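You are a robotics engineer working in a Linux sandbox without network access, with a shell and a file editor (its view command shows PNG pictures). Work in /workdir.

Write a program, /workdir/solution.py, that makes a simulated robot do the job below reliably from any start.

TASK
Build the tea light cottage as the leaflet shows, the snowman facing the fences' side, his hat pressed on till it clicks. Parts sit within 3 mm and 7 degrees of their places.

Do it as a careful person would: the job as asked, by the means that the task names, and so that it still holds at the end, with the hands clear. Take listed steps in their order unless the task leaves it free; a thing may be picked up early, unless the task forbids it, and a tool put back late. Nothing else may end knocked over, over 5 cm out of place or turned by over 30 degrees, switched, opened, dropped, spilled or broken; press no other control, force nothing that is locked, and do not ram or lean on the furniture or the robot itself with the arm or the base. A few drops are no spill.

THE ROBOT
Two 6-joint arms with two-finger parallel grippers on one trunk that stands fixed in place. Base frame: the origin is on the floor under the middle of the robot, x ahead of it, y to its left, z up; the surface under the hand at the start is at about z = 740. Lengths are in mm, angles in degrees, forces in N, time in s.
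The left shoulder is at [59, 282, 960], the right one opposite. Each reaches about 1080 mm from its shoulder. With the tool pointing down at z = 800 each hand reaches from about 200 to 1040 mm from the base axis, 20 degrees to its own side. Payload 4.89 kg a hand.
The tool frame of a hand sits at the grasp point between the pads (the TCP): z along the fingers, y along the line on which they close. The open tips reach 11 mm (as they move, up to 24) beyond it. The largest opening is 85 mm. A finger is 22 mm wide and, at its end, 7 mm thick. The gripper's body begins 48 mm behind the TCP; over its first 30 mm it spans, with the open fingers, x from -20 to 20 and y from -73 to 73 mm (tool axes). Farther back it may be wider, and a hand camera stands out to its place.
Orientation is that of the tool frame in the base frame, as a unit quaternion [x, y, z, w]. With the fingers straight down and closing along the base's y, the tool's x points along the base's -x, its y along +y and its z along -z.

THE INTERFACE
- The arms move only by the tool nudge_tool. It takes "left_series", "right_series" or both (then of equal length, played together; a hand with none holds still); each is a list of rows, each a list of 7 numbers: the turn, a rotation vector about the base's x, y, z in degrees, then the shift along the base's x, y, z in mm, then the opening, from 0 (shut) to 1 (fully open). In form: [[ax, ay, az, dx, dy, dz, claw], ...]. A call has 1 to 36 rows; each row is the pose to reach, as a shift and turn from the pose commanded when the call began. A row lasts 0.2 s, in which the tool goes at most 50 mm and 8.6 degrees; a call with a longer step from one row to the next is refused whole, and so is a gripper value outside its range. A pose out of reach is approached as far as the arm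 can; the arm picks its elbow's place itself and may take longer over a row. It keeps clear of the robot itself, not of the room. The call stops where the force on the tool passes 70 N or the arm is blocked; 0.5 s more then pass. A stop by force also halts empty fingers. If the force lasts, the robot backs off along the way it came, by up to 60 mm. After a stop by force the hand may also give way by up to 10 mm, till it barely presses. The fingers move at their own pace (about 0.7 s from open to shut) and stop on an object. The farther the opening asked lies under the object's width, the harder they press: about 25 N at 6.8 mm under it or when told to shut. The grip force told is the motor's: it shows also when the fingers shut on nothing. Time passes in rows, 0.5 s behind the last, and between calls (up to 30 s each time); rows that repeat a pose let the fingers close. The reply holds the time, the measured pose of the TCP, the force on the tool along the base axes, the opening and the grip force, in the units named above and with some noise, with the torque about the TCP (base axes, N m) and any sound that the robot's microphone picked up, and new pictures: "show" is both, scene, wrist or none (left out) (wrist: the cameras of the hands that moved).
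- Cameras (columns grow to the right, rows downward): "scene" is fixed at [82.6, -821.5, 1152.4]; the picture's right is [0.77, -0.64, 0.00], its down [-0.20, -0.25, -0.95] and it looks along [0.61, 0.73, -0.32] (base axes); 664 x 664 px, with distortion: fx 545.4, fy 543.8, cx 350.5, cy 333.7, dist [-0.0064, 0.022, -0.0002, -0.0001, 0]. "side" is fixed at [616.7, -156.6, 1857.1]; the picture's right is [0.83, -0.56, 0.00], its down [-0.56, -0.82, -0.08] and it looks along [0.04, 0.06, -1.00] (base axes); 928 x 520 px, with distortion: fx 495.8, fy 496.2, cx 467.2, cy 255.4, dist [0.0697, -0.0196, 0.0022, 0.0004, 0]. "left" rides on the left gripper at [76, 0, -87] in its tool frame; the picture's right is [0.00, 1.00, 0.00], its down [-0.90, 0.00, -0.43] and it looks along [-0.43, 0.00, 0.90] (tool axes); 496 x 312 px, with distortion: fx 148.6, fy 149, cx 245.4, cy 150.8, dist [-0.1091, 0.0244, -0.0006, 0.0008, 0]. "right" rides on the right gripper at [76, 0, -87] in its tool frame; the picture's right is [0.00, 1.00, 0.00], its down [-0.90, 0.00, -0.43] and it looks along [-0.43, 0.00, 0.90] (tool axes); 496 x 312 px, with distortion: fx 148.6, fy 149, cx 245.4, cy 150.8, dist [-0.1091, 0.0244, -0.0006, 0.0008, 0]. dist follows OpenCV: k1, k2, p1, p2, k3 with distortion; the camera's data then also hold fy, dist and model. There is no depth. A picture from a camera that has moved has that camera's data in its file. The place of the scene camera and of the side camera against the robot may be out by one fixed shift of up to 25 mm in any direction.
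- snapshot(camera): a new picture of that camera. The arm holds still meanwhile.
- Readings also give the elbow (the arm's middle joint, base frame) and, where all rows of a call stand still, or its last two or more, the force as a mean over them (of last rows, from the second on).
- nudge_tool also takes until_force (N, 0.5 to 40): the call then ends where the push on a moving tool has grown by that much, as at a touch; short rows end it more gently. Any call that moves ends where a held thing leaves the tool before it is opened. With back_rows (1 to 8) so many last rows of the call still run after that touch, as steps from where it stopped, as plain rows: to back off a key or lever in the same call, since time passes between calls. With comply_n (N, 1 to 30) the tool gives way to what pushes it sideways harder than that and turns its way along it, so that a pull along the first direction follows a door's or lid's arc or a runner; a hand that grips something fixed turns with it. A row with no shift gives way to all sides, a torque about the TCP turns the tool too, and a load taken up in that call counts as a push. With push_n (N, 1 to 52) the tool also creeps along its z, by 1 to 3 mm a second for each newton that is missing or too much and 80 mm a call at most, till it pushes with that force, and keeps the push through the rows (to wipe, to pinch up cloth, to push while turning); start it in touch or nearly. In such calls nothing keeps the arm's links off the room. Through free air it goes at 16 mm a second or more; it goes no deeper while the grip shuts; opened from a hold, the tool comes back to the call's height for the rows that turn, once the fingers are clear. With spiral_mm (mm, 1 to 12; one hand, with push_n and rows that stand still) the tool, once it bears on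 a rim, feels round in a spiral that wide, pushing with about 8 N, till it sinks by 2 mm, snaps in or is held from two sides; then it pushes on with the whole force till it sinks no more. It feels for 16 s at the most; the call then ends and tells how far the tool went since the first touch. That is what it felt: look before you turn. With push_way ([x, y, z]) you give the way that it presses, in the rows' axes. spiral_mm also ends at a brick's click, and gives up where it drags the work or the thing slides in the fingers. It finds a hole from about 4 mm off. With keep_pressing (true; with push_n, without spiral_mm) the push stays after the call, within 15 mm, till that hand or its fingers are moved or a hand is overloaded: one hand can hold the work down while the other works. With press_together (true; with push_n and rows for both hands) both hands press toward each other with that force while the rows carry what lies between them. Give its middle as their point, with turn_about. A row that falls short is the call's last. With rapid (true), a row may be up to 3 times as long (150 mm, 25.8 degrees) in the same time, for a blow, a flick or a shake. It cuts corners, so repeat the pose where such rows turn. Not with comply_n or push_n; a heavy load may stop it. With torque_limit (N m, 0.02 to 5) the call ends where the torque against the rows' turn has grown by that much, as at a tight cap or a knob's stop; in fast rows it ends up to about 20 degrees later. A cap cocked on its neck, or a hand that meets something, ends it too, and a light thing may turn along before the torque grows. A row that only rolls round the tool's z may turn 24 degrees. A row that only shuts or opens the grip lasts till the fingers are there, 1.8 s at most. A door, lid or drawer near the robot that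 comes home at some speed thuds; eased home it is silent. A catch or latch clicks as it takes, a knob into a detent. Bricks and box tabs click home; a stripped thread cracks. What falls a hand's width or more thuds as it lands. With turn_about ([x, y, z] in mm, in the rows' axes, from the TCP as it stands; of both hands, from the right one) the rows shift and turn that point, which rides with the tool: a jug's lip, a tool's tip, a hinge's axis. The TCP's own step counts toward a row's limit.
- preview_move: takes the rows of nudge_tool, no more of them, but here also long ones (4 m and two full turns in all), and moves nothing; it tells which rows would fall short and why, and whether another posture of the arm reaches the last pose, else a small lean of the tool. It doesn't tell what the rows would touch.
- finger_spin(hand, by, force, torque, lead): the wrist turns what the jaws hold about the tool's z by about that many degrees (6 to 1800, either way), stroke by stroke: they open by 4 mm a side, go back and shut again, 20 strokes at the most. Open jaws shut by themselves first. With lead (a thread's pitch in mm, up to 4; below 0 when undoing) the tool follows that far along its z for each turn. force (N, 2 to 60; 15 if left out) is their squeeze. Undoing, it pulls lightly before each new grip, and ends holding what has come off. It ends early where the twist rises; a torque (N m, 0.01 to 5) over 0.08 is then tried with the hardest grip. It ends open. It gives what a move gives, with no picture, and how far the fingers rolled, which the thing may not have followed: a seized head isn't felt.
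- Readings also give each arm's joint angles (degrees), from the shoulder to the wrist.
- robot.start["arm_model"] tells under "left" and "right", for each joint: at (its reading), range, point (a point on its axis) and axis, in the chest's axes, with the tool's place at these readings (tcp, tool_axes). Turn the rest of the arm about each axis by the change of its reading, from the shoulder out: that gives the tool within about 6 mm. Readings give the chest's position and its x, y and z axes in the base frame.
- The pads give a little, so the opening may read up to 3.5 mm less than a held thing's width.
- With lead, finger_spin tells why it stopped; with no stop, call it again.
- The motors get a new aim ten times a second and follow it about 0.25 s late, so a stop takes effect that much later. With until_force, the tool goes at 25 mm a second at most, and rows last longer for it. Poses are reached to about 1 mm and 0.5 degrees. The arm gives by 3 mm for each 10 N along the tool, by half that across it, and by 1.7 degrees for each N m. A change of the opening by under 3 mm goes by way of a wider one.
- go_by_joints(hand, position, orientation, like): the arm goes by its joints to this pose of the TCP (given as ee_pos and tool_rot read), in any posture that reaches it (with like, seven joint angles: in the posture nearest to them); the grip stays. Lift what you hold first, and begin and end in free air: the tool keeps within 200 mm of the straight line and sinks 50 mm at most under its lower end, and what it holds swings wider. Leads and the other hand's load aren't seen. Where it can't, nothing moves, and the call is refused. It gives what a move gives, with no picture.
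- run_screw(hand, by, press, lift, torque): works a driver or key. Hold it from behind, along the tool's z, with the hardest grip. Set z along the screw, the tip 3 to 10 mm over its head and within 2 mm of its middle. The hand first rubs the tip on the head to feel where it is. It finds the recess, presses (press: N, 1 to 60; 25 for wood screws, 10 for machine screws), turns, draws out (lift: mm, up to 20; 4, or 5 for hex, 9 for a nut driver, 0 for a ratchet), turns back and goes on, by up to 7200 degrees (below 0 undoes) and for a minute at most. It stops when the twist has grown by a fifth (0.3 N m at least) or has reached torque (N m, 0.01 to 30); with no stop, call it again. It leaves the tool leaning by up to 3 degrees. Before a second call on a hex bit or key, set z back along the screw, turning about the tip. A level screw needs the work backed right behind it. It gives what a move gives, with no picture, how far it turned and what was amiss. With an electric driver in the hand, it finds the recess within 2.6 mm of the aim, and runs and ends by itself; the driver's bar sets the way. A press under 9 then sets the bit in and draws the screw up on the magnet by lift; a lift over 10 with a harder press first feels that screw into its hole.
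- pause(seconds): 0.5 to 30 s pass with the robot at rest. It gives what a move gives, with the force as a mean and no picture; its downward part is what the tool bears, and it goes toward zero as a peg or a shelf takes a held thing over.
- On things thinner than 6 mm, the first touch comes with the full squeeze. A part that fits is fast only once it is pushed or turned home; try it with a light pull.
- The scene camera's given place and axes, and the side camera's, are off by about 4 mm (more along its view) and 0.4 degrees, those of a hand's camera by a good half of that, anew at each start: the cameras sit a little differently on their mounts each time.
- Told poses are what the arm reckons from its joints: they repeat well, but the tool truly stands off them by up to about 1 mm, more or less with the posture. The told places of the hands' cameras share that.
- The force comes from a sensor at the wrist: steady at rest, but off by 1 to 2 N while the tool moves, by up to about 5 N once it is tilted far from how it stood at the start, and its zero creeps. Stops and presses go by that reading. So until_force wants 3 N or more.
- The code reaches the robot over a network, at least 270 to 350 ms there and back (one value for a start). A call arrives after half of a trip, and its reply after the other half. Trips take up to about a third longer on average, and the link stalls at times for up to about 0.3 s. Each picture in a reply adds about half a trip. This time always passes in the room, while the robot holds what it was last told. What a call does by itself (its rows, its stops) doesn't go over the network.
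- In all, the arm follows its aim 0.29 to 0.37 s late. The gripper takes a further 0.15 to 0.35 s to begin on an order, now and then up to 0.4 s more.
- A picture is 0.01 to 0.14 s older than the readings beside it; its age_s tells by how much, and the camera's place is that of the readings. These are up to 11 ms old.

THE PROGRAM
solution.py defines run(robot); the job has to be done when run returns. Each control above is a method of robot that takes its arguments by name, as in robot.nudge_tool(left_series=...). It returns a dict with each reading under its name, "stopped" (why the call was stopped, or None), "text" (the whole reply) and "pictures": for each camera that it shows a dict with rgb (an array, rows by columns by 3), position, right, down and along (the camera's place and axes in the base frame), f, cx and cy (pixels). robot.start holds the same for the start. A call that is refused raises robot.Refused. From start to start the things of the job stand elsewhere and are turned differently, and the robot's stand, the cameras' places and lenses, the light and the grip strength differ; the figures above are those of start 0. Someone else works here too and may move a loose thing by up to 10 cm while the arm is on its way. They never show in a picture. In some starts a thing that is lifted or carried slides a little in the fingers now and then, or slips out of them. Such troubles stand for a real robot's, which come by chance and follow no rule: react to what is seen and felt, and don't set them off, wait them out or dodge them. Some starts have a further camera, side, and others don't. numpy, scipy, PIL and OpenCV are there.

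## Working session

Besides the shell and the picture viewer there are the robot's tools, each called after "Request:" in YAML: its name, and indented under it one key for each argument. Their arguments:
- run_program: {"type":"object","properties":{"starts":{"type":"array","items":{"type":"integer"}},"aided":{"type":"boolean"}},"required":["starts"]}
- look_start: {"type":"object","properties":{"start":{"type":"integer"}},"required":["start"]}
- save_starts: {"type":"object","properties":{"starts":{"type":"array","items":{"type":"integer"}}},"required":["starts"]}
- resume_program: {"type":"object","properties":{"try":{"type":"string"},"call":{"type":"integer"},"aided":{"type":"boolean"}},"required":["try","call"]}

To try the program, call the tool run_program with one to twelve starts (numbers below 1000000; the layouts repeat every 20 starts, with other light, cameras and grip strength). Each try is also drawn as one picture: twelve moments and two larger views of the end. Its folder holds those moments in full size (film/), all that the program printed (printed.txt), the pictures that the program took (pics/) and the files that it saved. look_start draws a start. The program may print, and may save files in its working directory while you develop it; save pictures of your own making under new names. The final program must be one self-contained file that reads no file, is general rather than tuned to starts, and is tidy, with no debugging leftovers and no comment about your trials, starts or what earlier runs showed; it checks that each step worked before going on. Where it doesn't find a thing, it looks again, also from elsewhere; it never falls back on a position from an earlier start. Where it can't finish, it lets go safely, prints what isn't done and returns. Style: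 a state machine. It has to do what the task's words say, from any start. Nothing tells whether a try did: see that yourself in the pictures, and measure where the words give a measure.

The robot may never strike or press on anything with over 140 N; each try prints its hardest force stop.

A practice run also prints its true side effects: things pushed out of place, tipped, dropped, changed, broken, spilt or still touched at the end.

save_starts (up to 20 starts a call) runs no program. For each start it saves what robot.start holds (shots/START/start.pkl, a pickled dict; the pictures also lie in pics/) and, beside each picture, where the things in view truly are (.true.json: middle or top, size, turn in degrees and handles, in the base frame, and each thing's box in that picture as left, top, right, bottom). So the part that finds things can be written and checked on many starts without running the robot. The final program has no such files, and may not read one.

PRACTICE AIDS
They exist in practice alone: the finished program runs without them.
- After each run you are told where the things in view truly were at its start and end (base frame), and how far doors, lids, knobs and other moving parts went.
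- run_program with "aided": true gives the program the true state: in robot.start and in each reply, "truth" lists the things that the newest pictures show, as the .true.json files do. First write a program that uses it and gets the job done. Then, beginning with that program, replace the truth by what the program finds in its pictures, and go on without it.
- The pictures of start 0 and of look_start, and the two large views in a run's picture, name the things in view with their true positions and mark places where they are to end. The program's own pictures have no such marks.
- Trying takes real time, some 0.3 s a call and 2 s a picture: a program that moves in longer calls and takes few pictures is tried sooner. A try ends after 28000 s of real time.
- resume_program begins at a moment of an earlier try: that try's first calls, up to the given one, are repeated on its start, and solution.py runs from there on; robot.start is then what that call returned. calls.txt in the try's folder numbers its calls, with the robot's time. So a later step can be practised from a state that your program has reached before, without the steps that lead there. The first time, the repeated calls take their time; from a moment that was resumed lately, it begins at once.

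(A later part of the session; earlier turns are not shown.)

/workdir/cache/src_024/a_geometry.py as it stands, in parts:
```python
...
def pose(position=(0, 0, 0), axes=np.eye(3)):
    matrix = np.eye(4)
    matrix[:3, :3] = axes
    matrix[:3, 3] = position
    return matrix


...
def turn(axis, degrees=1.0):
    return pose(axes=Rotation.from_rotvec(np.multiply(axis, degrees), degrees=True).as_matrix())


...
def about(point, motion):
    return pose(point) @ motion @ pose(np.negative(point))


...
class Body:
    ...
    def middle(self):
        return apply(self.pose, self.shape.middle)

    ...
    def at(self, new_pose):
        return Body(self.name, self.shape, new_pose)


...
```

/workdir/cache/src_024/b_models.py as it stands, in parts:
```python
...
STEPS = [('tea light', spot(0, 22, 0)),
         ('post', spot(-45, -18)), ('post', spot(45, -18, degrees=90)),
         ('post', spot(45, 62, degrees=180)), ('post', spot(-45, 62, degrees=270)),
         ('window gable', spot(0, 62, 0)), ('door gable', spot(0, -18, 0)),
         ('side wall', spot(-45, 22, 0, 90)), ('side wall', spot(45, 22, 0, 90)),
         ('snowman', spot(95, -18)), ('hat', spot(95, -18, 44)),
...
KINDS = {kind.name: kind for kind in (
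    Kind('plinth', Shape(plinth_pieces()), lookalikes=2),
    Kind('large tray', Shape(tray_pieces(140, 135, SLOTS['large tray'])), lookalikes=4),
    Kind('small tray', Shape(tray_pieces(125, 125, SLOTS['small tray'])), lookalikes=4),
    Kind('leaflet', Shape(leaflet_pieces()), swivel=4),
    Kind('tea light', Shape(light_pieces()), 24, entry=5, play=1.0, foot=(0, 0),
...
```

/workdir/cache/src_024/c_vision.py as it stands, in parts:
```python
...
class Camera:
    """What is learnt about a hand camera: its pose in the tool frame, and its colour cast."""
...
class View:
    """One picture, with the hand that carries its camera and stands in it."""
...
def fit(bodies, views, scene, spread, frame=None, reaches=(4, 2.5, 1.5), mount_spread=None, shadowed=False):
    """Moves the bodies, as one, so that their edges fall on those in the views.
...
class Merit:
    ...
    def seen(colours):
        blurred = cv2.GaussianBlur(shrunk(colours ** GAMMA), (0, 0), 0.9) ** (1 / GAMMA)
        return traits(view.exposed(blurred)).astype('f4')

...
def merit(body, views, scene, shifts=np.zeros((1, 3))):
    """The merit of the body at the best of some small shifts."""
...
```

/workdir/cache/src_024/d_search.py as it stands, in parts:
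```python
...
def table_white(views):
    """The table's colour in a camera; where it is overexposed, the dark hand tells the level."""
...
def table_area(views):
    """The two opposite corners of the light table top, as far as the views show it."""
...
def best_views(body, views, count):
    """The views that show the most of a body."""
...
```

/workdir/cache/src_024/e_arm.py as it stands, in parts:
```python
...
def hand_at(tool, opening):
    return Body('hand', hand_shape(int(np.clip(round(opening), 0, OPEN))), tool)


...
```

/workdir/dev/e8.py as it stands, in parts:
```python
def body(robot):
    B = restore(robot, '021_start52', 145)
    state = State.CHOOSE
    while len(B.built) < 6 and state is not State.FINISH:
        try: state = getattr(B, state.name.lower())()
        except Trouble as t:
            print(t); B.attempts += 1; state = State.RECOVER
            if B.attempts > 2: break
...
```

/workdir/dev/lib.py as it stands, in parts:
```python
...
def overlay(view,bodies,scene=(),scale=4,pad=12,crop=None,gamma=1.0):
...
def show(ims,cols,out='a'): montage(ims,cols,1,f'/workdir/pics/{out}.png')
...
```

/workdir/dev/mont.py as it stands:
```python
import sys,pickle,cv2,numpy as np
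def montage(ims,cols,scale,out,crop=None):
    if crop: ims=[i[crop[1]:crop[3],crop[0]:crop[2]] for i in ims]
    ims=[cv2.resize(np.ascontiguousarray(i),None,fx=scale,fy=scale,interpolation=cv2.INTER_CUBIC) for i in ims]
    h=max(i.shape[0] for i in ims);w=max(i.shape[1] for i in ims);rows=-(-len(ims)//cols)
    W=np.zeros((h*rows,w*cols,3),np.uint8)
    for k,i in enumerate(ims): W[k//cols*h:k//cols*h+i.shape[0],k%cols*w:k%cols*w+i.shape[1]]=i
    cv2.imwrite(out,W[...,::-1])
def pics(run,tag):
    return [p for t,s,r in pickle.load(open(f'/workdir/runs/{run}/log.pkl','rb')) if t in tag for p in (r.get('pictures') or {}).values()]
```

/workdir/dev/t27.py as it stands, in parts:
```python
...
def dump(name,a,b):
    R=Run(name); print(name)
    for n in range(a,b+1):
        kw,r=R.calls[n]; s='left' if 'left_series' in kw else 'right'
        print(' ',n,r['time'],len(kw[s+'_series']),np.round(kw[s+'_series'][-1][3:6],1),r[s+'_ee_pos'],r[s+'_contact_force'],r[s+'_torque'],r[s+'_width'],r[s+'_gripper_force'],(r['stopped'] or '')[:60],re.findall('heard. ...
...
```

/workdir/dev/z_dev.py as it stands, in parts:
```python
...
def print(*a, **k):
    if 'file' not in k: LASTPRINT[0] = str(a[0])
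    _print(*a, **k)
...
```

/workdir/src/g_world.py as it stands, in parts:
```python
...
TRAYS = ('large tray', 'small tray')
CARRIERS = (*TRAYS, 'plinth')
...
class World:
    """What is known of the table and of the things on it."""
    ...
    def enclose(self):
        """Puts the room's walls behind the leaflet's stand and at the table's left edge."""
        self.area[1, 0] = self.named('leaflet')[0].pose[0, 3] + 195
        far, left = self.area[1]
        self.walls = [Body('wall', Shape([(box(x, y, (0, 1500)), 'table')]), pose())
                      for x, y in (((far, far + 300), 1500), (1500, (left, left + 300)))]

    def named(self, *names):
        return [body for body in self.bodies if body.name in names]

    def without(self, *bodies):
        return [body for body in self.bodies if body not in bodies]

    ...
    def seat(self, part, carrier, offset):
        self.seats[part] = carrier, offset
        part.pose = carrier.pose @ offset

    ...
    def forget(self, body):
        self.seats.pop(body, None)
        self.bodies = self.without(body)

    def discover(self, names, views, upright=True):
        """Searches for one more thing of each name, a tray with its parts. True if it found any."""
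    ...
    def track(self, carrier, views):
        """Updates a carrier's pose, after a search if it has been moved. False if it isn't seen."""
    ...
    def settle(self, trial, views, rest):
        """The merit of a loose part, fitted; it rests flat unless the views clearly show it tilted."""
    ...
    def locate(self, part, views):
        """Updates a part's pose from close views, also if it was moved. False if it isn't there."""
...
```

Request:
run_program:
  starts: [61,62,63,65,67,68]
  aided: false

```text
start 61: the program ran to its end; ended at 1370 s after 362 calls; force stops 0; side effects: none; picture: runs/024_start61/film.png
truly, at the start (base frame, mm): cottage plinth middle [719.0, 61.0, 752.0], turned -92.0 degrees; battery tea light middle [668.0, -257.0, 773.0], turned -102.0 degrees; grooved corner post middle [591.0, 466.0, 789.0], turned -90.0 degrees; grooved corner post middle [591.0, 404.0, 789.0], turned -90.0 degrees; grooved corner post middle [590.0, 342.0, 789.0], turned -90.0 degrees; grooved corner post middle [590.0, 280.0, 789.0], turned -90.0 degrees; door gable middle [755.0, 312.0, 807.0], turned -90.0 degrees; window gable middle [756.0, 432.0, 807.0], turned -90.0 degrees; cottage side wall middle [680.0, 313.0, 785.0], turned -90.0 degrees; standing fir middle [826.0, -150.0, 796.0], turned -90.0 degrees; picket fence middle [706.0, -150.0, 768.0], turned -90.0 degrees; cottage side wall middle [681.0, 433.0, 785.0], turned -90.0 degrees; standing fir middle [766.0, -150.0, 796.0], turned -90.0 degrees; picket fence middle [651.0, -150.0, 768.0], turned -90.0 degrees; gingham roof middle [668.0, -420.0, 791.0], turned -92.0 degrees; red chimney middle [547.0, -184.0, 754.0], turned -63.0 degrees
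truly, at the end (base frame, mm): cottage plinth middle [719.0, 62.0, 752.0], turned -92.0 degrees; battery tea light middle [741.0, 61.0, 777.0], turned -103.0 degrees; grooved corner post middle [699.0, 17.0, 792.0], turned -2.0 degrees; grooved corner post middle [702.0, 107.0, 792.0], turned -92.0 degrees; grooved corner post middle [779.0, 14.0, 792.0], turned 86.0 degrees; grooved corner post middle [783.0, 104.0, 792.0], turned 178.0 degrees; door gable middle [701.0, 62.0, 821.0], turned -92.0 degrees; window gable middle [781.0, 59.0, 821.0], turned -92.0 degrees; cottage side wall middle [739.0, 16.0, 799.0], turned -2.0 degrees; standing fir middle [760.0, -40.0, 799.0], turned -92.0 degrees; picket fence middle [645.0, -23.0, 772.0], turned -92.0 degrees; cottage side wall middle [743.0, 106.0, 799.0], turned -2.0 degrees; standing fir middle [768.0, 160.0, 799.0], turned -92.0 degrees; picket fence middle [653.0, 153.0, 772.0], turned -92.0 degrees; gingham roof middle [740.0, 61.0, 869.0], turned -92.0 degrees; red chimney middle [741.0, 60.0, 915.0], turned -93.0 degrees
Step 10: the snowman lies otherwise than it seemed.
The cottage is built.

start 62: the program ran to its end; ended at 1411 s after 380 calls; force stops 0; side effects: none; picture: runs/024_start62/film.png
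truly, at the start (base frame, mm): cottage plinth middle [705.0, -36.0, 752.0], turned -89.0 degrees; battery tea light middle [615.0, -378.0, 773.0], turned 45.0 degrees; grooved corner post middle [521.0, 351.0, 789.0], turned -77.0 degrees; grooved corner post middle [535.0, 290.0, 789.0], turned -77.0 degrees; grooved corner post middle [548.0, 230.0, 789.0], turned -77.0 degrees; grooved corner post middle [562.0, 169.0, 789.0], turned -77.0 degrees; door gable middle [716.0, 238.0, 807.0], turned -77.0 degrees; window gable middle [689.0, 355.0, 807.0], turned -77.0 degrees; cottage side wall middle [642.0, 221.0, 785.0], turned -77.0 degrees; standing fir middle [776.0, -250.0, 796.0], turned -90.0 degrees; picket fence middle [656.0, -250.0, 768.0], turned -90.0 degrees; cottage side wall middle [616.0, 338.0, 785.0], turned -77.0 degrees; standing fir middle [716.0, -250.0, 796.0], turned -90.0 degrees; picket fence middle [601.0, -250.0, 768.0], turned -90.0 degrees; gingham roof middle [820.0, -405.0, 791.0], turned 49.0 degrees; red chimney middle [472.0, -125.0, 754.0], turned 48.0 degrees
truly, at the end (base frame, mm): cottage plinth middle [705.0, -36.0, 752.0], turned -89.0 degrees; battery tea light middle [727.0, -35.0, 777.0], turned 48.0 degrees; grooved corner post middle [686.0, 9.0, 792.0], turned -92.0 degrees; grooved corner post middle [687.0, -81.0, 792.0], turned 0.0 degrees; grooved corner post middle [766.0, 10.0, 792.0], turned 180.0 degrees; grooved corner post middle [767.0, -80.0, 792.0], turned 91.0 degrees; door gable middle [687.0, -36.0, 821.0], turned -89.0 degrees; window gable middle [766.0, -35.0, 821.0], turned -89.0 degrees; cottage side wall middle [728.0, -80.0, 799.0], turned 1.0 degrees; standing fir middle [751.0,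 -135.0, 799.0], turned -89.0 degrees; picket fence middle [636.0, -124.0, 772.0], turned -89.0 degrees; cottage side wall middle [726.0, 9.0, 799.0], turned 1.0 degrees; standing fir middle [748.0, 65.0, 799.0], turned 91.0 degrees; picket fence middle [634.0, 51.0, 772.0], turned -89.0 degrees; gingham roof middle [726.0, -35.0, 869.0], turned 91.0 degrees; red chimney middle [727.0, -35.0, 915.0], turned 0.0 degrees
Step 10: the snowman lies otherwise than it seemed.
Step 17: the fence has slipped.
The cottage is built.

start 63: the program ran to its end; ended at 1856 s after 559 calls; force stops 0; side effects: none; picture: runs/024_start63/film.png
truly, at the start (base frame, mm): cottage plinth middle [631.0, 139.0, 752.0], turned -164.0 degrees; battery tea light middle [634.0, -273.0, 773.0], turned 168.0 degrees; grooved corner post middle [650.0, 517.0, 789.0], turned -98.0 degrees; grooved corner post middle [641.0, 456.0, 789.0], turned -98.0 degrees; grooved corner post middle [632.0, 395.0, 789.0], turned -98.0 degrees; grooved corner post middle [624.0, 333.0, 789.0], turned -98.0 degrees; door gable middle [792.0, 342.0, 807.0], turned -98.0 degrees; window gable middle [809.0, 461.0, 807.0], turned -98.0 degrees; cottage side wall middle [717.0, 353.0, 785.0], turned -98.0 degrees; standing fir middle [873.0, -96.0, 796.0], turned -89.0 degrees; picket fence middle [753.0, -99.0, 768.0], turned -89.0 degrees; cottage side wall middle [734.0, 472.0, 785.0], turned -98.0 degrees; standing fir middle [813.0, -98.0, 796.0], turned -89.0 degrees; picket fence middle [698.0, -101.0, 768.0], turned -89.0 degrees; gingham roof middle [816.0, -235.0, 800.0], turned -89.0 degrees; red chimney middle [581.0, -144.0, 754.0], turned -177.0 degrees
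truly, at the end (base frame, mm): cottage plinth middle [631.0, 139.0, 752.0], turned -164.0 degrees; grooved corner post middle [691.0, 91.0, 803.0], turned -163.0 degrees; grooved corner post middle [604.0, 67.0, 792.0], turned 16.0 degrees; grooved corner post middle [583.0, 145.0, 792.0], turned -74.0 degrees; grooved corner post middle [670.0, 169.0, 792.0], turned -164.0 degrees; door gable middle [627.0, 157.0, 821.0], turned -164.0 degrees; window gable middle [648.0, 79.0, 821.0], turned 16.0 degrees; cottage side wall middle [680.0, 130.0, 799.0], turned -75.0 degrees; standing fir middle [547.0, 69.0, 799.0], turned -164.0 degrees; picket fence middle [528.0, 183.0, 772.0], turned -164.0 degrees; cottage side wall middle [594.0, 106.0, 799.0], turned -74.0 degrees; standing fir middle [740.0, 123.0, 799.0], turned -164.0 degrees; picket fence middle [697.0, 231.0, 772.0], turned -164.0 degrees; gingham roof middle [638.0, 118.0, 870.0], turned -163.0 degrees; red chimney middle [638.0, 119.0, 916.0], turned -164.0 degrees; wooden snowman middle [535.0, 131.0, 780.0], turned -164.0 degrees
Step 5: the post has slipped.
Step 5: nothing carries the post.
Step 6: the window gable has slipped.
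Step 6: the window gable does not go into its place.
Step 6: the window gable does not go into its place.
Step 6: the window gable does not go into its place.
Step 12: the roof is not in its place.
The cottage is built.

start 65: the program ran to its end; ended at 1326 s after 366 calls; force stops 0; side effects: none; picture: runs/024_start65/film.png
truly, at the start (base frame, mm): cottage plinth middle [473.0, 57.0, 752.0], turned 1.0 degrees; battery tea light middle [641.0, -114.0, 757.0], turned 53.0 degrees; grooved corner post middle [534.0, 397.0, 789.0], turned -91.0 degrees; grooved corner post middle [533.0, 335.0, 789.0], turned -91.0 degrees; grooved corner post middle [532.0, 273.0, 789.0], turned -91.0 degrees; grooved corner post middle [531.0, 211.0, 789.0], turned -91.0 degrees; door gable middle [697.0, 242.0, 807.0], turned -91.0 degrees; window gable middle [699.0, 362.0, 807.0], turned -91.0 degrees; cottage side wall middle [622.0, 243.0, 785.0], turned -91.0 degrees; standing fir middle [726.0, -200.0, 796.0], turned -90.0 degrees; picket fence middle [606.0, -200.0, 768.0], turned -90.0 degrees; cottage side wall middle [624.0, 363.0, 785.0], turned -91.0 degrees; standing fir middle [666.0, -200.0, 796.0], turned -90.0 degrees; picket fence middle [551.0, -200.0, 768.0], turned -90.0 degrees; gingham roof middle [775.0, -341.0, 791.0], turned 129.0 degrees; red chimney middle [481.0, -104.0, 754.0], turned 28.0 degrees
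truly, at the end (base frame, mm): cottage plinth middle [473.0, 57.0, 752.0], turned 1.0 degrees; battery tea light middle [473.0, 80.0, 777.0], turned 51.0 degrees; grooved corner post middle [429.0, 38.0, 792.0], turned -2.0 degrees; grooved corner post middle [519.0, 40.0, 792.0], turned 90.0 degrees; grooved corner post middle [518.0, 120.0, 792.0], turned -178.0 degrees; grooved corner post middle [428.0, 118.0, 792.0], turned -89.0 degrees; door gable middle [474.0, 39.0, 821.0], turned -179.0 degrees; window gable middle [473.0, 119.0, 821.0], turned 1.0 degrees; cottage side wall middle [519.0, 80.0, 799.0], turned -89.0 degrees; standing fir middle [573.0, 104.0, 799.0], turned 1.0 degrees; picket fence middle [563.0, -11.0, 772.0], turned -179.0 degrees; cottage side wall middle [429.0, 78.0, 799.0], turned -89.0 degrees; standing fir middle [373.0, 100.0, 799.0], turned -178.0 degrees; picket fence middle [387.0, -15.0, 772.0], turned 1.0 degrees; gingham roof middle [474.0, 79.0, 869.0], turned -179.0 degrees; red chimney middle [474.0, 80.0, 915.0], turned 1.0 degrees
Step 16: the fence has slipped.
Step 17: the fence has slipped.
The cottage is built.

start 67: the program ran to its end; ended at 1209 s after 333 calls; force stops 0; side effects: none; picture: runs/024_start67/film.png
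truly, at the start (base frame, mm): cottage plinth middle [592.0, -39.0, 752.0], turned 14.0 degrees; battery tea light middle [640.0, -493.0, 757.0], turned 180.0 degrees; grooved corner post middle [497.0, 323.0, 789.0], turned -75.0 degrees; grooved corner post middle [513.0, 263.0, 789.0], turned -75.0 degrees; grooved corner post middle [529.0, 203.0, 789.0], turned -75.0 degrees; grooved corner post middle [545.0, 143.0, 789.0], turned -75.0 degrees; door gable middle [696.0, 218.0, 807.0], turned -75.0 degrees; window gable middle [665.0, 334.0, 807.0], turned -75.0 degrees; cottage side wall middle [624.0, 199.0, 785.0], turned -75.0 degrees; standing fir middle [722.0, -229.0, 796.0], turned -88.0 degrees; picket fence middle [602.0, -234.0, 768.0], turned -88.0 degrees; cottage side wall middle [593.0, 315.0, 785.0], turned -75.0 degrees; standing fir middle [662.0, -232.0, 796.0], turned -88.0 degrees; picket fence middle [547.0, -237.0, 768.0], turned -88.0 degrees; gingham roof middle [526.0, -511.0, 791.0], turned 84.0 degrees; red chimney middle [483.0, -295.0, 770.0], turned 75.0 degrees
truly, at the end (base frame, mm): cottage plinth middle [592.0, -39.0, 752.0], turned 14.0 degrees; battery tea light middle [587.0, -17.0, 777.0], turned 176.0 degrees; grooved corner post middle [553.0, -67.0, 792.0], turned 14.0 degrees; grooved corner post middle [640.0, -46.0, 792.0], turned 104.0 degrees; grooved corner post middle [621.0, 32.0, 792.0], turned -166.0 degrees; grooved corner post middle [533.0, 10.0, 792.0], turned -76.0 degrees; door gable middle [596.0, -56.0, 821.0], turned 14.0 degrees; window gable middle [577.0, 21.0, 821.0], turned 14.0 degrees; cottage side wall middle [631.0, -6.0, 799.0], turned -76.0 degrees; standing fir middle [678.0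, 28.0, 799.0], turned -166.0 degrees; picket fence middle [694.0, -86.0, 772.0], turned -166.0 degrees; cottage side wall middle [543.0, -29.0, 799.0], turned -76.0 degrees; standing fir middle [484.0, -20.0, 799.0], turned -166.0 degrees; picket fence middle [523.0, -128.0, 772.0], turned -166.0 degrees; gingham roof middle [587.0, -18.0, 869.0], turned 14.0 degrees; red chimney middle [586.0, -18.0, 915.0], turned 104.0 degrees
Step 7: the door gable has slid between the pads and needs a new grip.
The cottage is built.

start 68: the program ran to its end; ended at 1163 s after 330 calls; force stops 0; side effects: none; picture: runs/024_start68/film.png
truly, at the start (base frame, mm): cottage plinth middle [700.0, 1.0, 752.0], turned -93.0 degrees; battery tea light middle [532.0, -453.0, 757.0], turned -161.0 degrees; grooved corner post middle [540.0, 392.0, 789.0], turned -77.0 degrees; grooved corner post middle [553.0, 331.0, 789.0], turned -77.0 degrees; grooved corner post middle [566.0, 271.0, 789.0], turned -77.0 degrees; grooved corner post middle [580.0, 210.0, 789.0], turned -77.0 degrees; door gable middle [734.0, 278.0, 807.0], turned -77.0 degrees; window gable middle [708.0, 395.0, 807.0], turned -77.0 degrees; cottage side wall middle [661.0, 262.0, 785.0], turned -77.0 degrees; standing fir middle [766.0, -204.0, 796.0], turned -89.0 degrees; picket fence middle [646.0, -206.0, 768.0], turned -89.0 degrees; cottage side wall middle [635.0, 379.0, 785.0], turned -77.0 degrees; standing fir middle [706.0, -205.0, 796.0], turned -89.0 degrees; picket fence middle [591.0, -207.0, 768.0], turned -89.0 degrees; gingham roof middle [740.0, -435.0, 791.0], turned -28.0 degrees; red chimney middle [536.0, -277.0, 770.0], turned -152.0 degrees
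truly, at the end (base frame, mm): cottage plinth middle [700.0, 1.0, 752.0], turned -93.0 degrees; battery tea light middle [722.0, 0.0, 777.0], turned -163.0 degrees; grooved corner post middle [684.0, 46.0, 792.0], turned -94.0 degrees; grooved corner post middle [680.0, -44.0, 792.0], turned -3.0 degrees; grooved corner post middle [760.0, -47.0, 792.0], turned 88.0 degrees; grooved corner post middle [764.0, 43.0, 792.0], turned 177.0 degrees; door gable middle [682.0, 2.0, 821.0], turned -93.0 degrees; window gable middle [762.0, -2.0, 821.0], turned -93.0 degrees; cottage side wall middle [720.0, -46.0, 799.0], turned -3.0 degrees; standing fir middle [741.0, -101.0, 799.0], turned 87.0 degrees; picket fence middle [626.0, -83.0, 772.0], turned -92.0 degrees; cottage side wall middle [724.0, 45.0, 799.0], turned -2.0 degrees; standing fir middle [750.0, 99.0, 799.0], turned 88.0 degrees; picket fence middle [634.0, 92.0, 772.0], turned -92.0 degrees; gingham roof middle [722.0, 0.0, 869.0], turned -93.0 degrees; red chimney middle [723.0, 0.0, 915.0], turned 177.0 degrees
The cottage is built.
```

View /workdir/runs/024_start63/film.png

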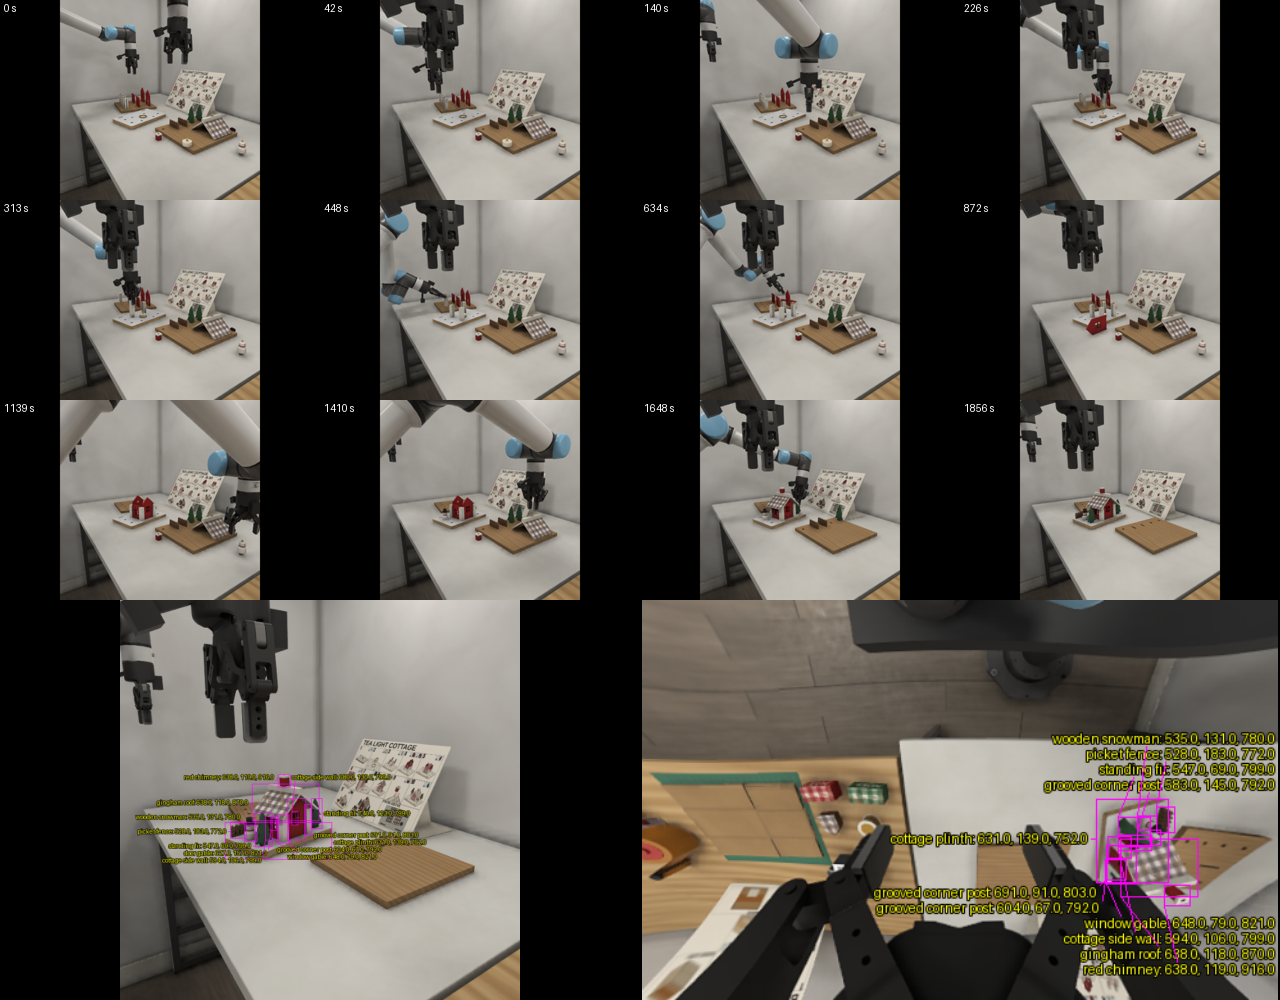

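```bash
cd /workdir/runs/024_start63; ls; ls pics | wc -l; ls pics | head -5; ls pics | tr '\n' ' ' | sed 's/[0-9]*_[a-z]*.json//g' | cut -c1-1800; cat pics/$(ls pics | grep json | sed -n 20p); sed -n '110,115p' calls.txt; ls film
```

```text
calls.txt
film
film.png
pics
printed.txt
solution.py
470
000_left.json
000_left.png
000_right.json
000_right.png
000_scene.json
 000_left.png  000_right.png  000_scene.png  000_side.png  002_right.png  004_right.png  005_right.png  007_right.png  008_right.png  010_right.png  013_left.png  014_left.png  016_left.png  017_left.png  019_left.png  021_left.png  022_left.png  029_right.png  030_right.png  032_right.png  035_right.png  036_right.png  038_right.png  039_right.png  041_right.png  043_right.png  048_right.png  049_right.png  057_right.png  061_left.png  062_left.png  069_left.png  071_left.png  078_left.png  079_left.png  081_left.png  088_left.png  089_left.png  096_left.png  097_left.png  098_left.png  107_left.png  108_left.png  116_left.png  117_left.png  118_left.png  128_left.png  130_left.png  131_left.png  133_left.png  135_left.png  136_left.png  137_left.png  138_left.png  141_left.png  146_left.png  147_left.png  153_left.png  154_left.png  161_left.png  163_left.png  164_left.png  165_left.png  166_left.png  168_left.png  175_left.png  176_left.png  183_left.png  184_left.png  185_left.png  194_left.png  195_left.png  196_left.png  199_left.png  200_left.png  201_left.png  202_left.png  203_left.png  206_left.png  213_left.png  214_left.png  217_left.png  219_left.png  222_left.png  223_left.png  226_left.png  227_left.png  230_left.png  231_left.png  234_left.png  235_left.png  238_left.png  240_left.png  243_left.png  244_left.png  245_left.png  248_left.png  249_left.png  252_left.png  253_left.png  256_left.png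  257_left.png  261_left.png  262_left.png  265_left.png  266_left.png  269_left.png  270_left.png  273_left.png  274_left.png  275_left.png  278_left.png  279_left.png  283_left.png  284_left.png  287_left.png  288_left.png  291_left.png  292_left.png  295_left.png  296_left.png  299_left.png  300_left.png  303_left.png  311_right.png  312_right.png  313_right.png
{"position": [663.5, 71.6, 972.4], "right": [-0.9068, -0.4215, -0.0012], "down": [-0.3806, 0.8173, 0.4326], "along": [-0.1813, 0.3927, -0.9017], "f": 148.6, "cx": 245.4, "cy": 150.8, "fy": 149.0, "dist": [-0.1091, 0.0244, -0.0006, 0.0008, 0], "model": "radial", "age_s": 0.035}110 420.7 s nudge_tool
111 424.4 s nudge_tool
112 426.2 s nudge_tool
113 428.0 s nudge_tool
114 433.0 s nudge_tool
115 435.0 s nudge_tool
00_0s.png
01_42s.png
02_140s.png
03_226s.png
04_313s.png
05_448s.png
06_634s.png
07_872s.png
08_1139s.png
09_1410s.png
10_1648s.png
11_1856s.png
```

```bash
cd /workdir/dev; cat > t91.py <<'E'
import sys,glob,cv2,numpy as np
run=sys.argv[1]; ims=[]
for n in sys.argv[2:]:
    f=[g for g in glob.glob(f'/workdir/runs/{run}/pics/{int(n):03d}_*.png') if 'left' in g or 'right' in g][0]
    im=cv2.imread(f)[10:290,88:408].copy(); cv2.putText(im,n,(4,18),0,.6,(0,255,255),2); ims.append(im)
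while len(ims)%5: ims.append(ims[0]*0)
cv2.imwrite('/workdir/pics/a.png',np.vstack([np.hstack(ims[i:i+5]) for i in range(0,len(ims),5)]))
E
python3 t91.py 024_start63 107 108 116 117 118 128 130 131 133 135 136 137 138 141 146 147 153 154 161 163 164 165 166 168 175
```

```text
(no output)
```

View /workdir/pics/a.png

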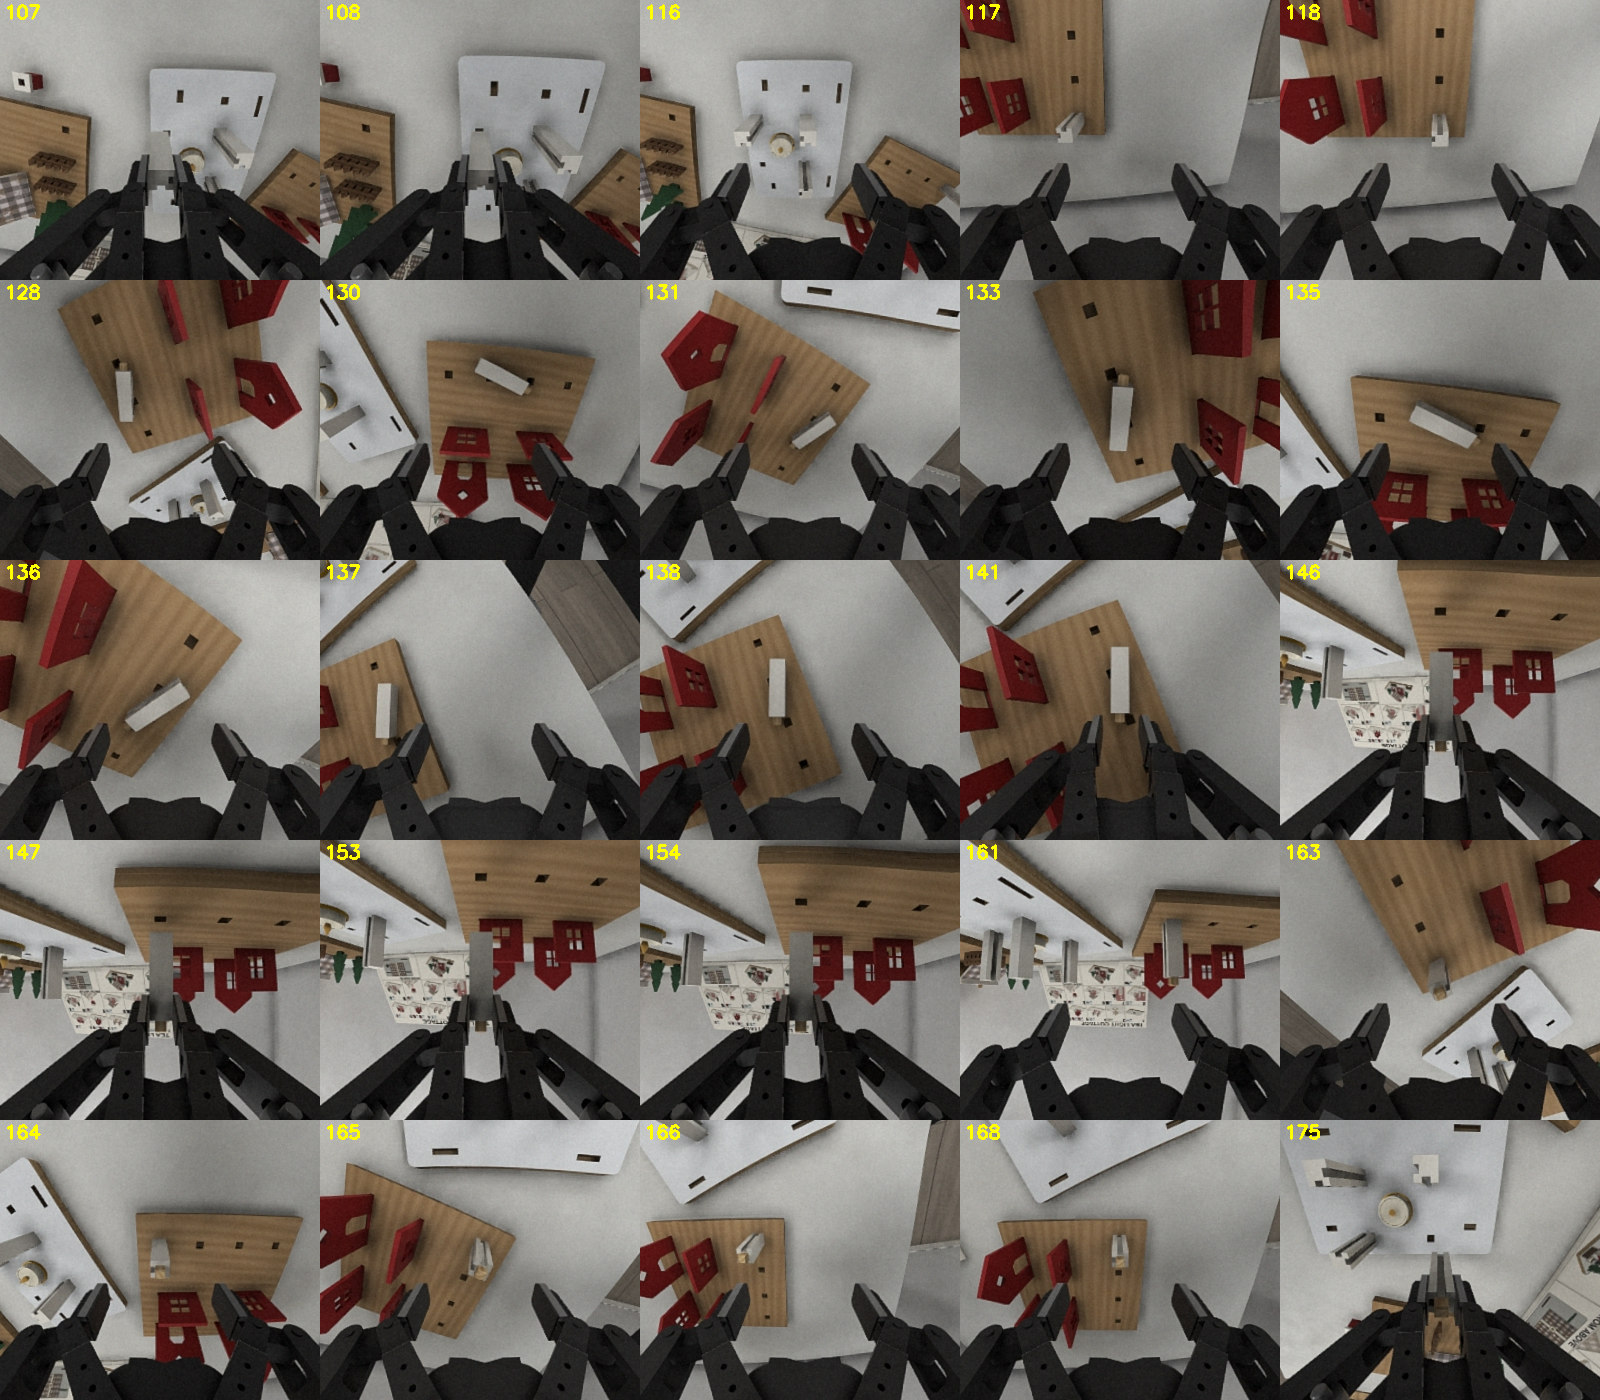

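```bash
cd /workdir/dev; ls ../runs/024_start63/pics | grep png | awk -F_ '$1>303{printf $1" "}'; python3 t91.py 024_start63 183 184 185 194 195 196 199 200 201 202 203 206 213 214 217 219 240 244 299 303 311 312 313; sed -n 25,60p ../src/c_vision.py; sed -n 1,3p ../runs/024_start63/calls.txt; sed -n '185,215p;300,312p' ../runs/024_start63/calls.txt | tr '\n' ';'
```

```text
311 312 313 318 319 320 322 323 325 330 332 339 340 341 347 349 356 357 358 364 365 373 374 375 382 383 388 389 393 394 401 405 407 408 409 410 412 417 419 425 427 428 429 430 431 434 439 440 446 447 448 449 451 452 455 460 461 467 469 470 471 472 473 475 480 481 489 490 491 492 496 497 498 500 501 503 507 508 516 519 520 521 522 523 525 530 531 538 542 543 549 550 557 561 562 568 569 575 579 580 588 589 595 596 597 604 605 611 614 615 616 
@dataclass(eq=False)
class Camera:
    """What is learnt about a hand camera: its pose in the tool frame, and its colour cast."""
    mount: np.ndarray
    white: np.ndarray = field(default_factory=lambda: np.full(3, 170.0))


class View:
    """One picture, with the hand that carries its camera and stands in it."""

    def __init__(self, picture, camera, hand):
        self.camera, self.hand = camera, hand
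        self.lens = (picture['f'], picture.get('fy', picture['f']), picture['cx'], picture['cy'],
                     *picture.get('dist', np.zeros(5)))
        self.rgb = np.asarray(picture['rgb'])
        self.size = np.array(self.rgb.shape[1::-1])

    @property
    def pose(self):
        return self.hand.pose @ self.camera.mount

    @property
    def eye(self):
        return self.pose[:3, 3]

    def image(self):
        return cv2.GaussianBlur((self.rgb / self.camera.white).astype('f4'), (0, 0), 0.6)

    def light(self):
        """The picture in linear light, where blur leaves an edge in its place."""
        return cv2.GaussianBlur((self.rgb / self.camera.white).astype('f4') ** GAMMA, (0, 0), 0.6)

    def project(self, points):
1 3.9 s nudge_tool
2 8.5 s nudge_tool
3 11.5 s nudge_tool
185 680.1 s nudge_tool;186 681.9 s nudge_tool;187 683.7 s nudge_tool;188 685.7 s nudge_tool;189 687.4 s nudge_tool;190 689.4 s nudge_tool;191 691.2 s nudge_tool;192 693.1 s nudge_tool;193 694.7 s nudge_tool;194 697.0 s nudge_tool;195 698.8 s nudge_tool;196 700.8 s nudge_tool;197 702.4 s nudge_tool;198 704.3 s nudge_tool;199 706.1 s nudge_tool;200 708.1 s nudge_tool;201 709.7 s nudge_tool;202 711.5 s nudge_tool;203 713.3 s nudge_tool;204 715.3 s nudge_tool;205 718.3 s nudge_tool;206 719.9 s nudge_tool;207 722.2 s nudge_tool;208 724.0 s nudge_tool;209 725.9 s nudge_tool;210 727.6 s nudge_tool;211 729.6 s nudge_tool;212 731.4 s nudge_tool;213 733.4 s nudge_tool;214 735.1 s nudge_tool;215 737.0 s nudge_tool;300 964.0 s nudge_tool;301 965.8 s nudge_tool;302 969.8 s nudge_tool;303 973.1 s nudge_tool;304 974.7 s nudge_tool;305 981.9 s nudge_tool;306 985.7 s nudge_tool;307 988.3 s nudge_tool;308 990.1 s nudge_tool;309 991.9 s nudge_tool;310 995.5 s nudge_tool;311 999.9 s nudge_tool;312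 1002.4 s nudge_tool;
```

View /workdir/pics/a.png

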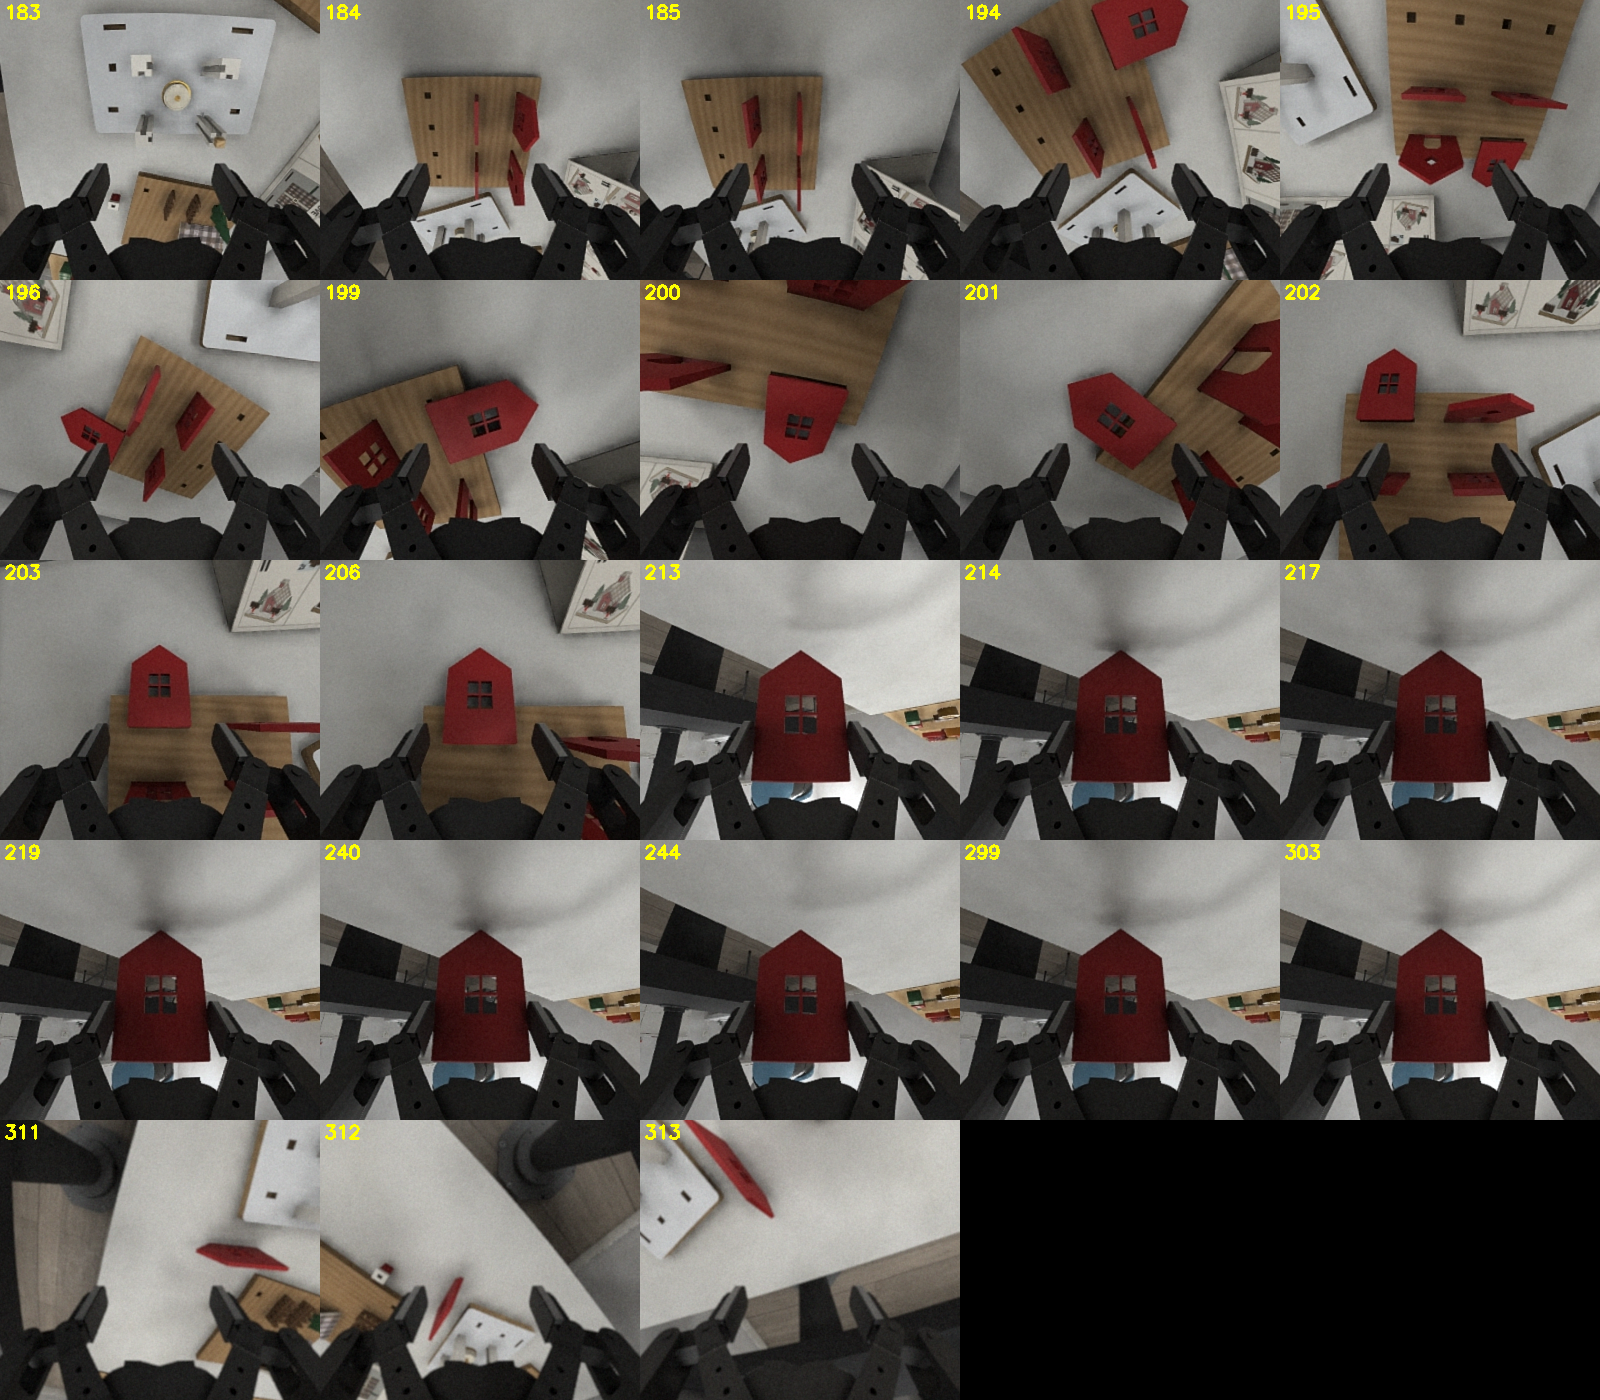

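```bash
cd /workdir/dev; export OMP_NUM_THREADS=1 OPENBLAS_NUM_THREADS=1; cat > clean.py <<'E'
"""rebuilds views and the world from the pictures of a run without a log"""
from lib import *
import json,os
NOM=pose((76,0,-87),Rotation.from_matrix(np.transpose([(0,1,0),(-.9,0,-.43),(-.43,0,.9)])).as_matrix())
class Clean:
    def __init__(s,name):
        s.dir=f'/workdir/runs/{name}/pics'; s.cams={k:Camera(NOM.copy()) for k in('left','right')}
        s.files={int(f[:3]):f[4:-4] for f in sorted(os.listdir(s.dir)) if f.endswith(('left.png','right.png')) and f[:3]!='000'}
        c=f'/workdir/cache/clean_{name}.pkl'
        if not os.path.exists(c):
            ns=sorted(s.files); seen={k:[s.view(n) for n in ns[:10] if s.files[n]==k] for k in s.cams}; W=World()
            for k in seen: s.cams[k].white=table_white(seen[k])
            V=sum(seen.values(),[]); W.area=table_area(V); W.discover((*CARRIERS,'roof','leaflet'),V); W.enclose(); P=W.named('plinth')[0]
            for k in('left','right'):
                print('calib',fit([P],seen[k]+[s.view(n) for n in ns[10:16] if s.files[n]==k],W.bodies,(10,10,0,0,0,5),reaches=(6,4,2.5,1.5,1.5),mount_spread=(3,3,8,.5,.5,.5)))
            for t in W.named(*TRAYS): W.track(t,best_views(t,V,4))
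            idx={b:i for i,b in enumerate(W.bodies)}
            pickle.dump(([(b.name,b.pose) for b in W.bodies[1:]],{idx[p]:(idx[c_],o) for p,(c_,o) in W.seats.items()},W.area,{k:(c_.mount,c_.white) for k,c_ in s.cams.items()}),open(c,'wb'))
        s.d=pickle.load(open(c,'rb')); s.cams={k:Camera(*v) for k,v in s.d[3].items()}
    def world(s):
        W=World(); W.bodies+=[Body(n,KINDS[n].shape,p.copy()) for n,p in s.d[0]]; W.seats={W.bodies[i]:(W.bodies[c],o) for i,(c,o) in s.d[1].items()}; W.area=s.d[2]; return W
    def view(s,n,width=85):
        k=s.files[n]; p=json.load(open(f'{s.dir}/{n:03d}_{k}.json')); p['rgb']=cv2.imread(f'{s.dir}/{n:03d}_{k}.png')[...,::-1].copy()
        T=pose(p['position'],Rotation.from_matrix(np.transpose([p['right'],p['down'],p['along']])).as_matrix())@inv(NOM)
        return View(p,s.cams[k],hand_at(T,width))
def flipped(p,z): return p.at(p.pose@about(z*Z,turn(Y,180)))
def desc(m): return f'sh{m.share:.3f} g{m.gain:.0f} {m.body.middle} axis{m.body.pose[:3,2]}'
def world63(C,nposts):
    W=C.world(); P=W.named('plinth')[0]
    for k,p in enumerate(W.named('post')):
        W.seat(p,P,STEPS[1+k][1]) if k<nposts else W.forget(p)
    W.bodies.append(Body('tea light',KINDS['tea light'].shape,None)); W.seat(W.bodies[-1],P,STEPS[0][1]); return W
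E
cat > t92.py <<'E'
from clean import *
C=Clean('024_start63'); ims=[]
for name,np_,a,b,z in (('post',3,(128,130,131),(133,135,136,137,138),48),('window gable',4,(194,195,196),(199,200,201,202,203),53)):
    W=world63(C,np_); 
    for b_ in W.named(name)[np_*(name=='post'):]: W.forget(b_)
    V=[C.view(n) for n in a]; print(W.track(W.named('small tray')[0],V),W.discover([name],V,upright=False)); p=W.bodies[-1]; print(name,desc(merit(p,V,W.bodies)))
    V=[C.view(n) for n in b]; W.locate(p,V[:3]); print(desc(merit(p,V[:3],W.bodies))); W.locate(p,V); print(desc(merit(p,V,W.bodies)))
    for zz in (z,p.shape.middle[2]):
        f=W.settle(flipped(p,zz),V,W.without(p)); print(' flipped',desc(f))
    ims+=[overlay(V[1],[q],W.without(p),scale=380,pad=25) for q in (p,f.body)]
show(ims,4)
E
python3 t92.py
```

```text
calib 0.9112752179901797
calib 0.8639340159954944
True True
post sh0.858 g299 [632.75 414.88 766.  ] axis[-0.49 -0.87  0.  ]
sh0.881 g480 [632.7  414.95 766.03] axis[-0.49 -0.87  0.  ]
sh0.890 g728 [632.65 414.85 765.87] axis[-0.49 -0.87 -0.  ]
 flipped sh0.882 g714 [627.63 406.05 765.99] axis[0.49 0.87 0.  ]
 flipped sh0.882 g714 [627.65 406.06 765.98] axis[0.49 0.87 0.  ]
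True True
window gable sh0.859 g5251 [855.63 454.39 757.44] axis[-0.97  0.15  0.17]
sh0.817 g8720 [855.84 454.65 757.66] axis[-0.97  0.14  0.2 ]
sh0.824 g13021 [855.9  454.56 757.59] axis[-0.97  0.14  0.19]
 flipped sh0.934 g15480 [866.32 453.06 755.63] axis[ 0.97 -0.14 -0.19]
 flipped sh0.934 g15479 [866.32 453.05 755.64] axis[ 0.97 -0.14 -0.19]
```

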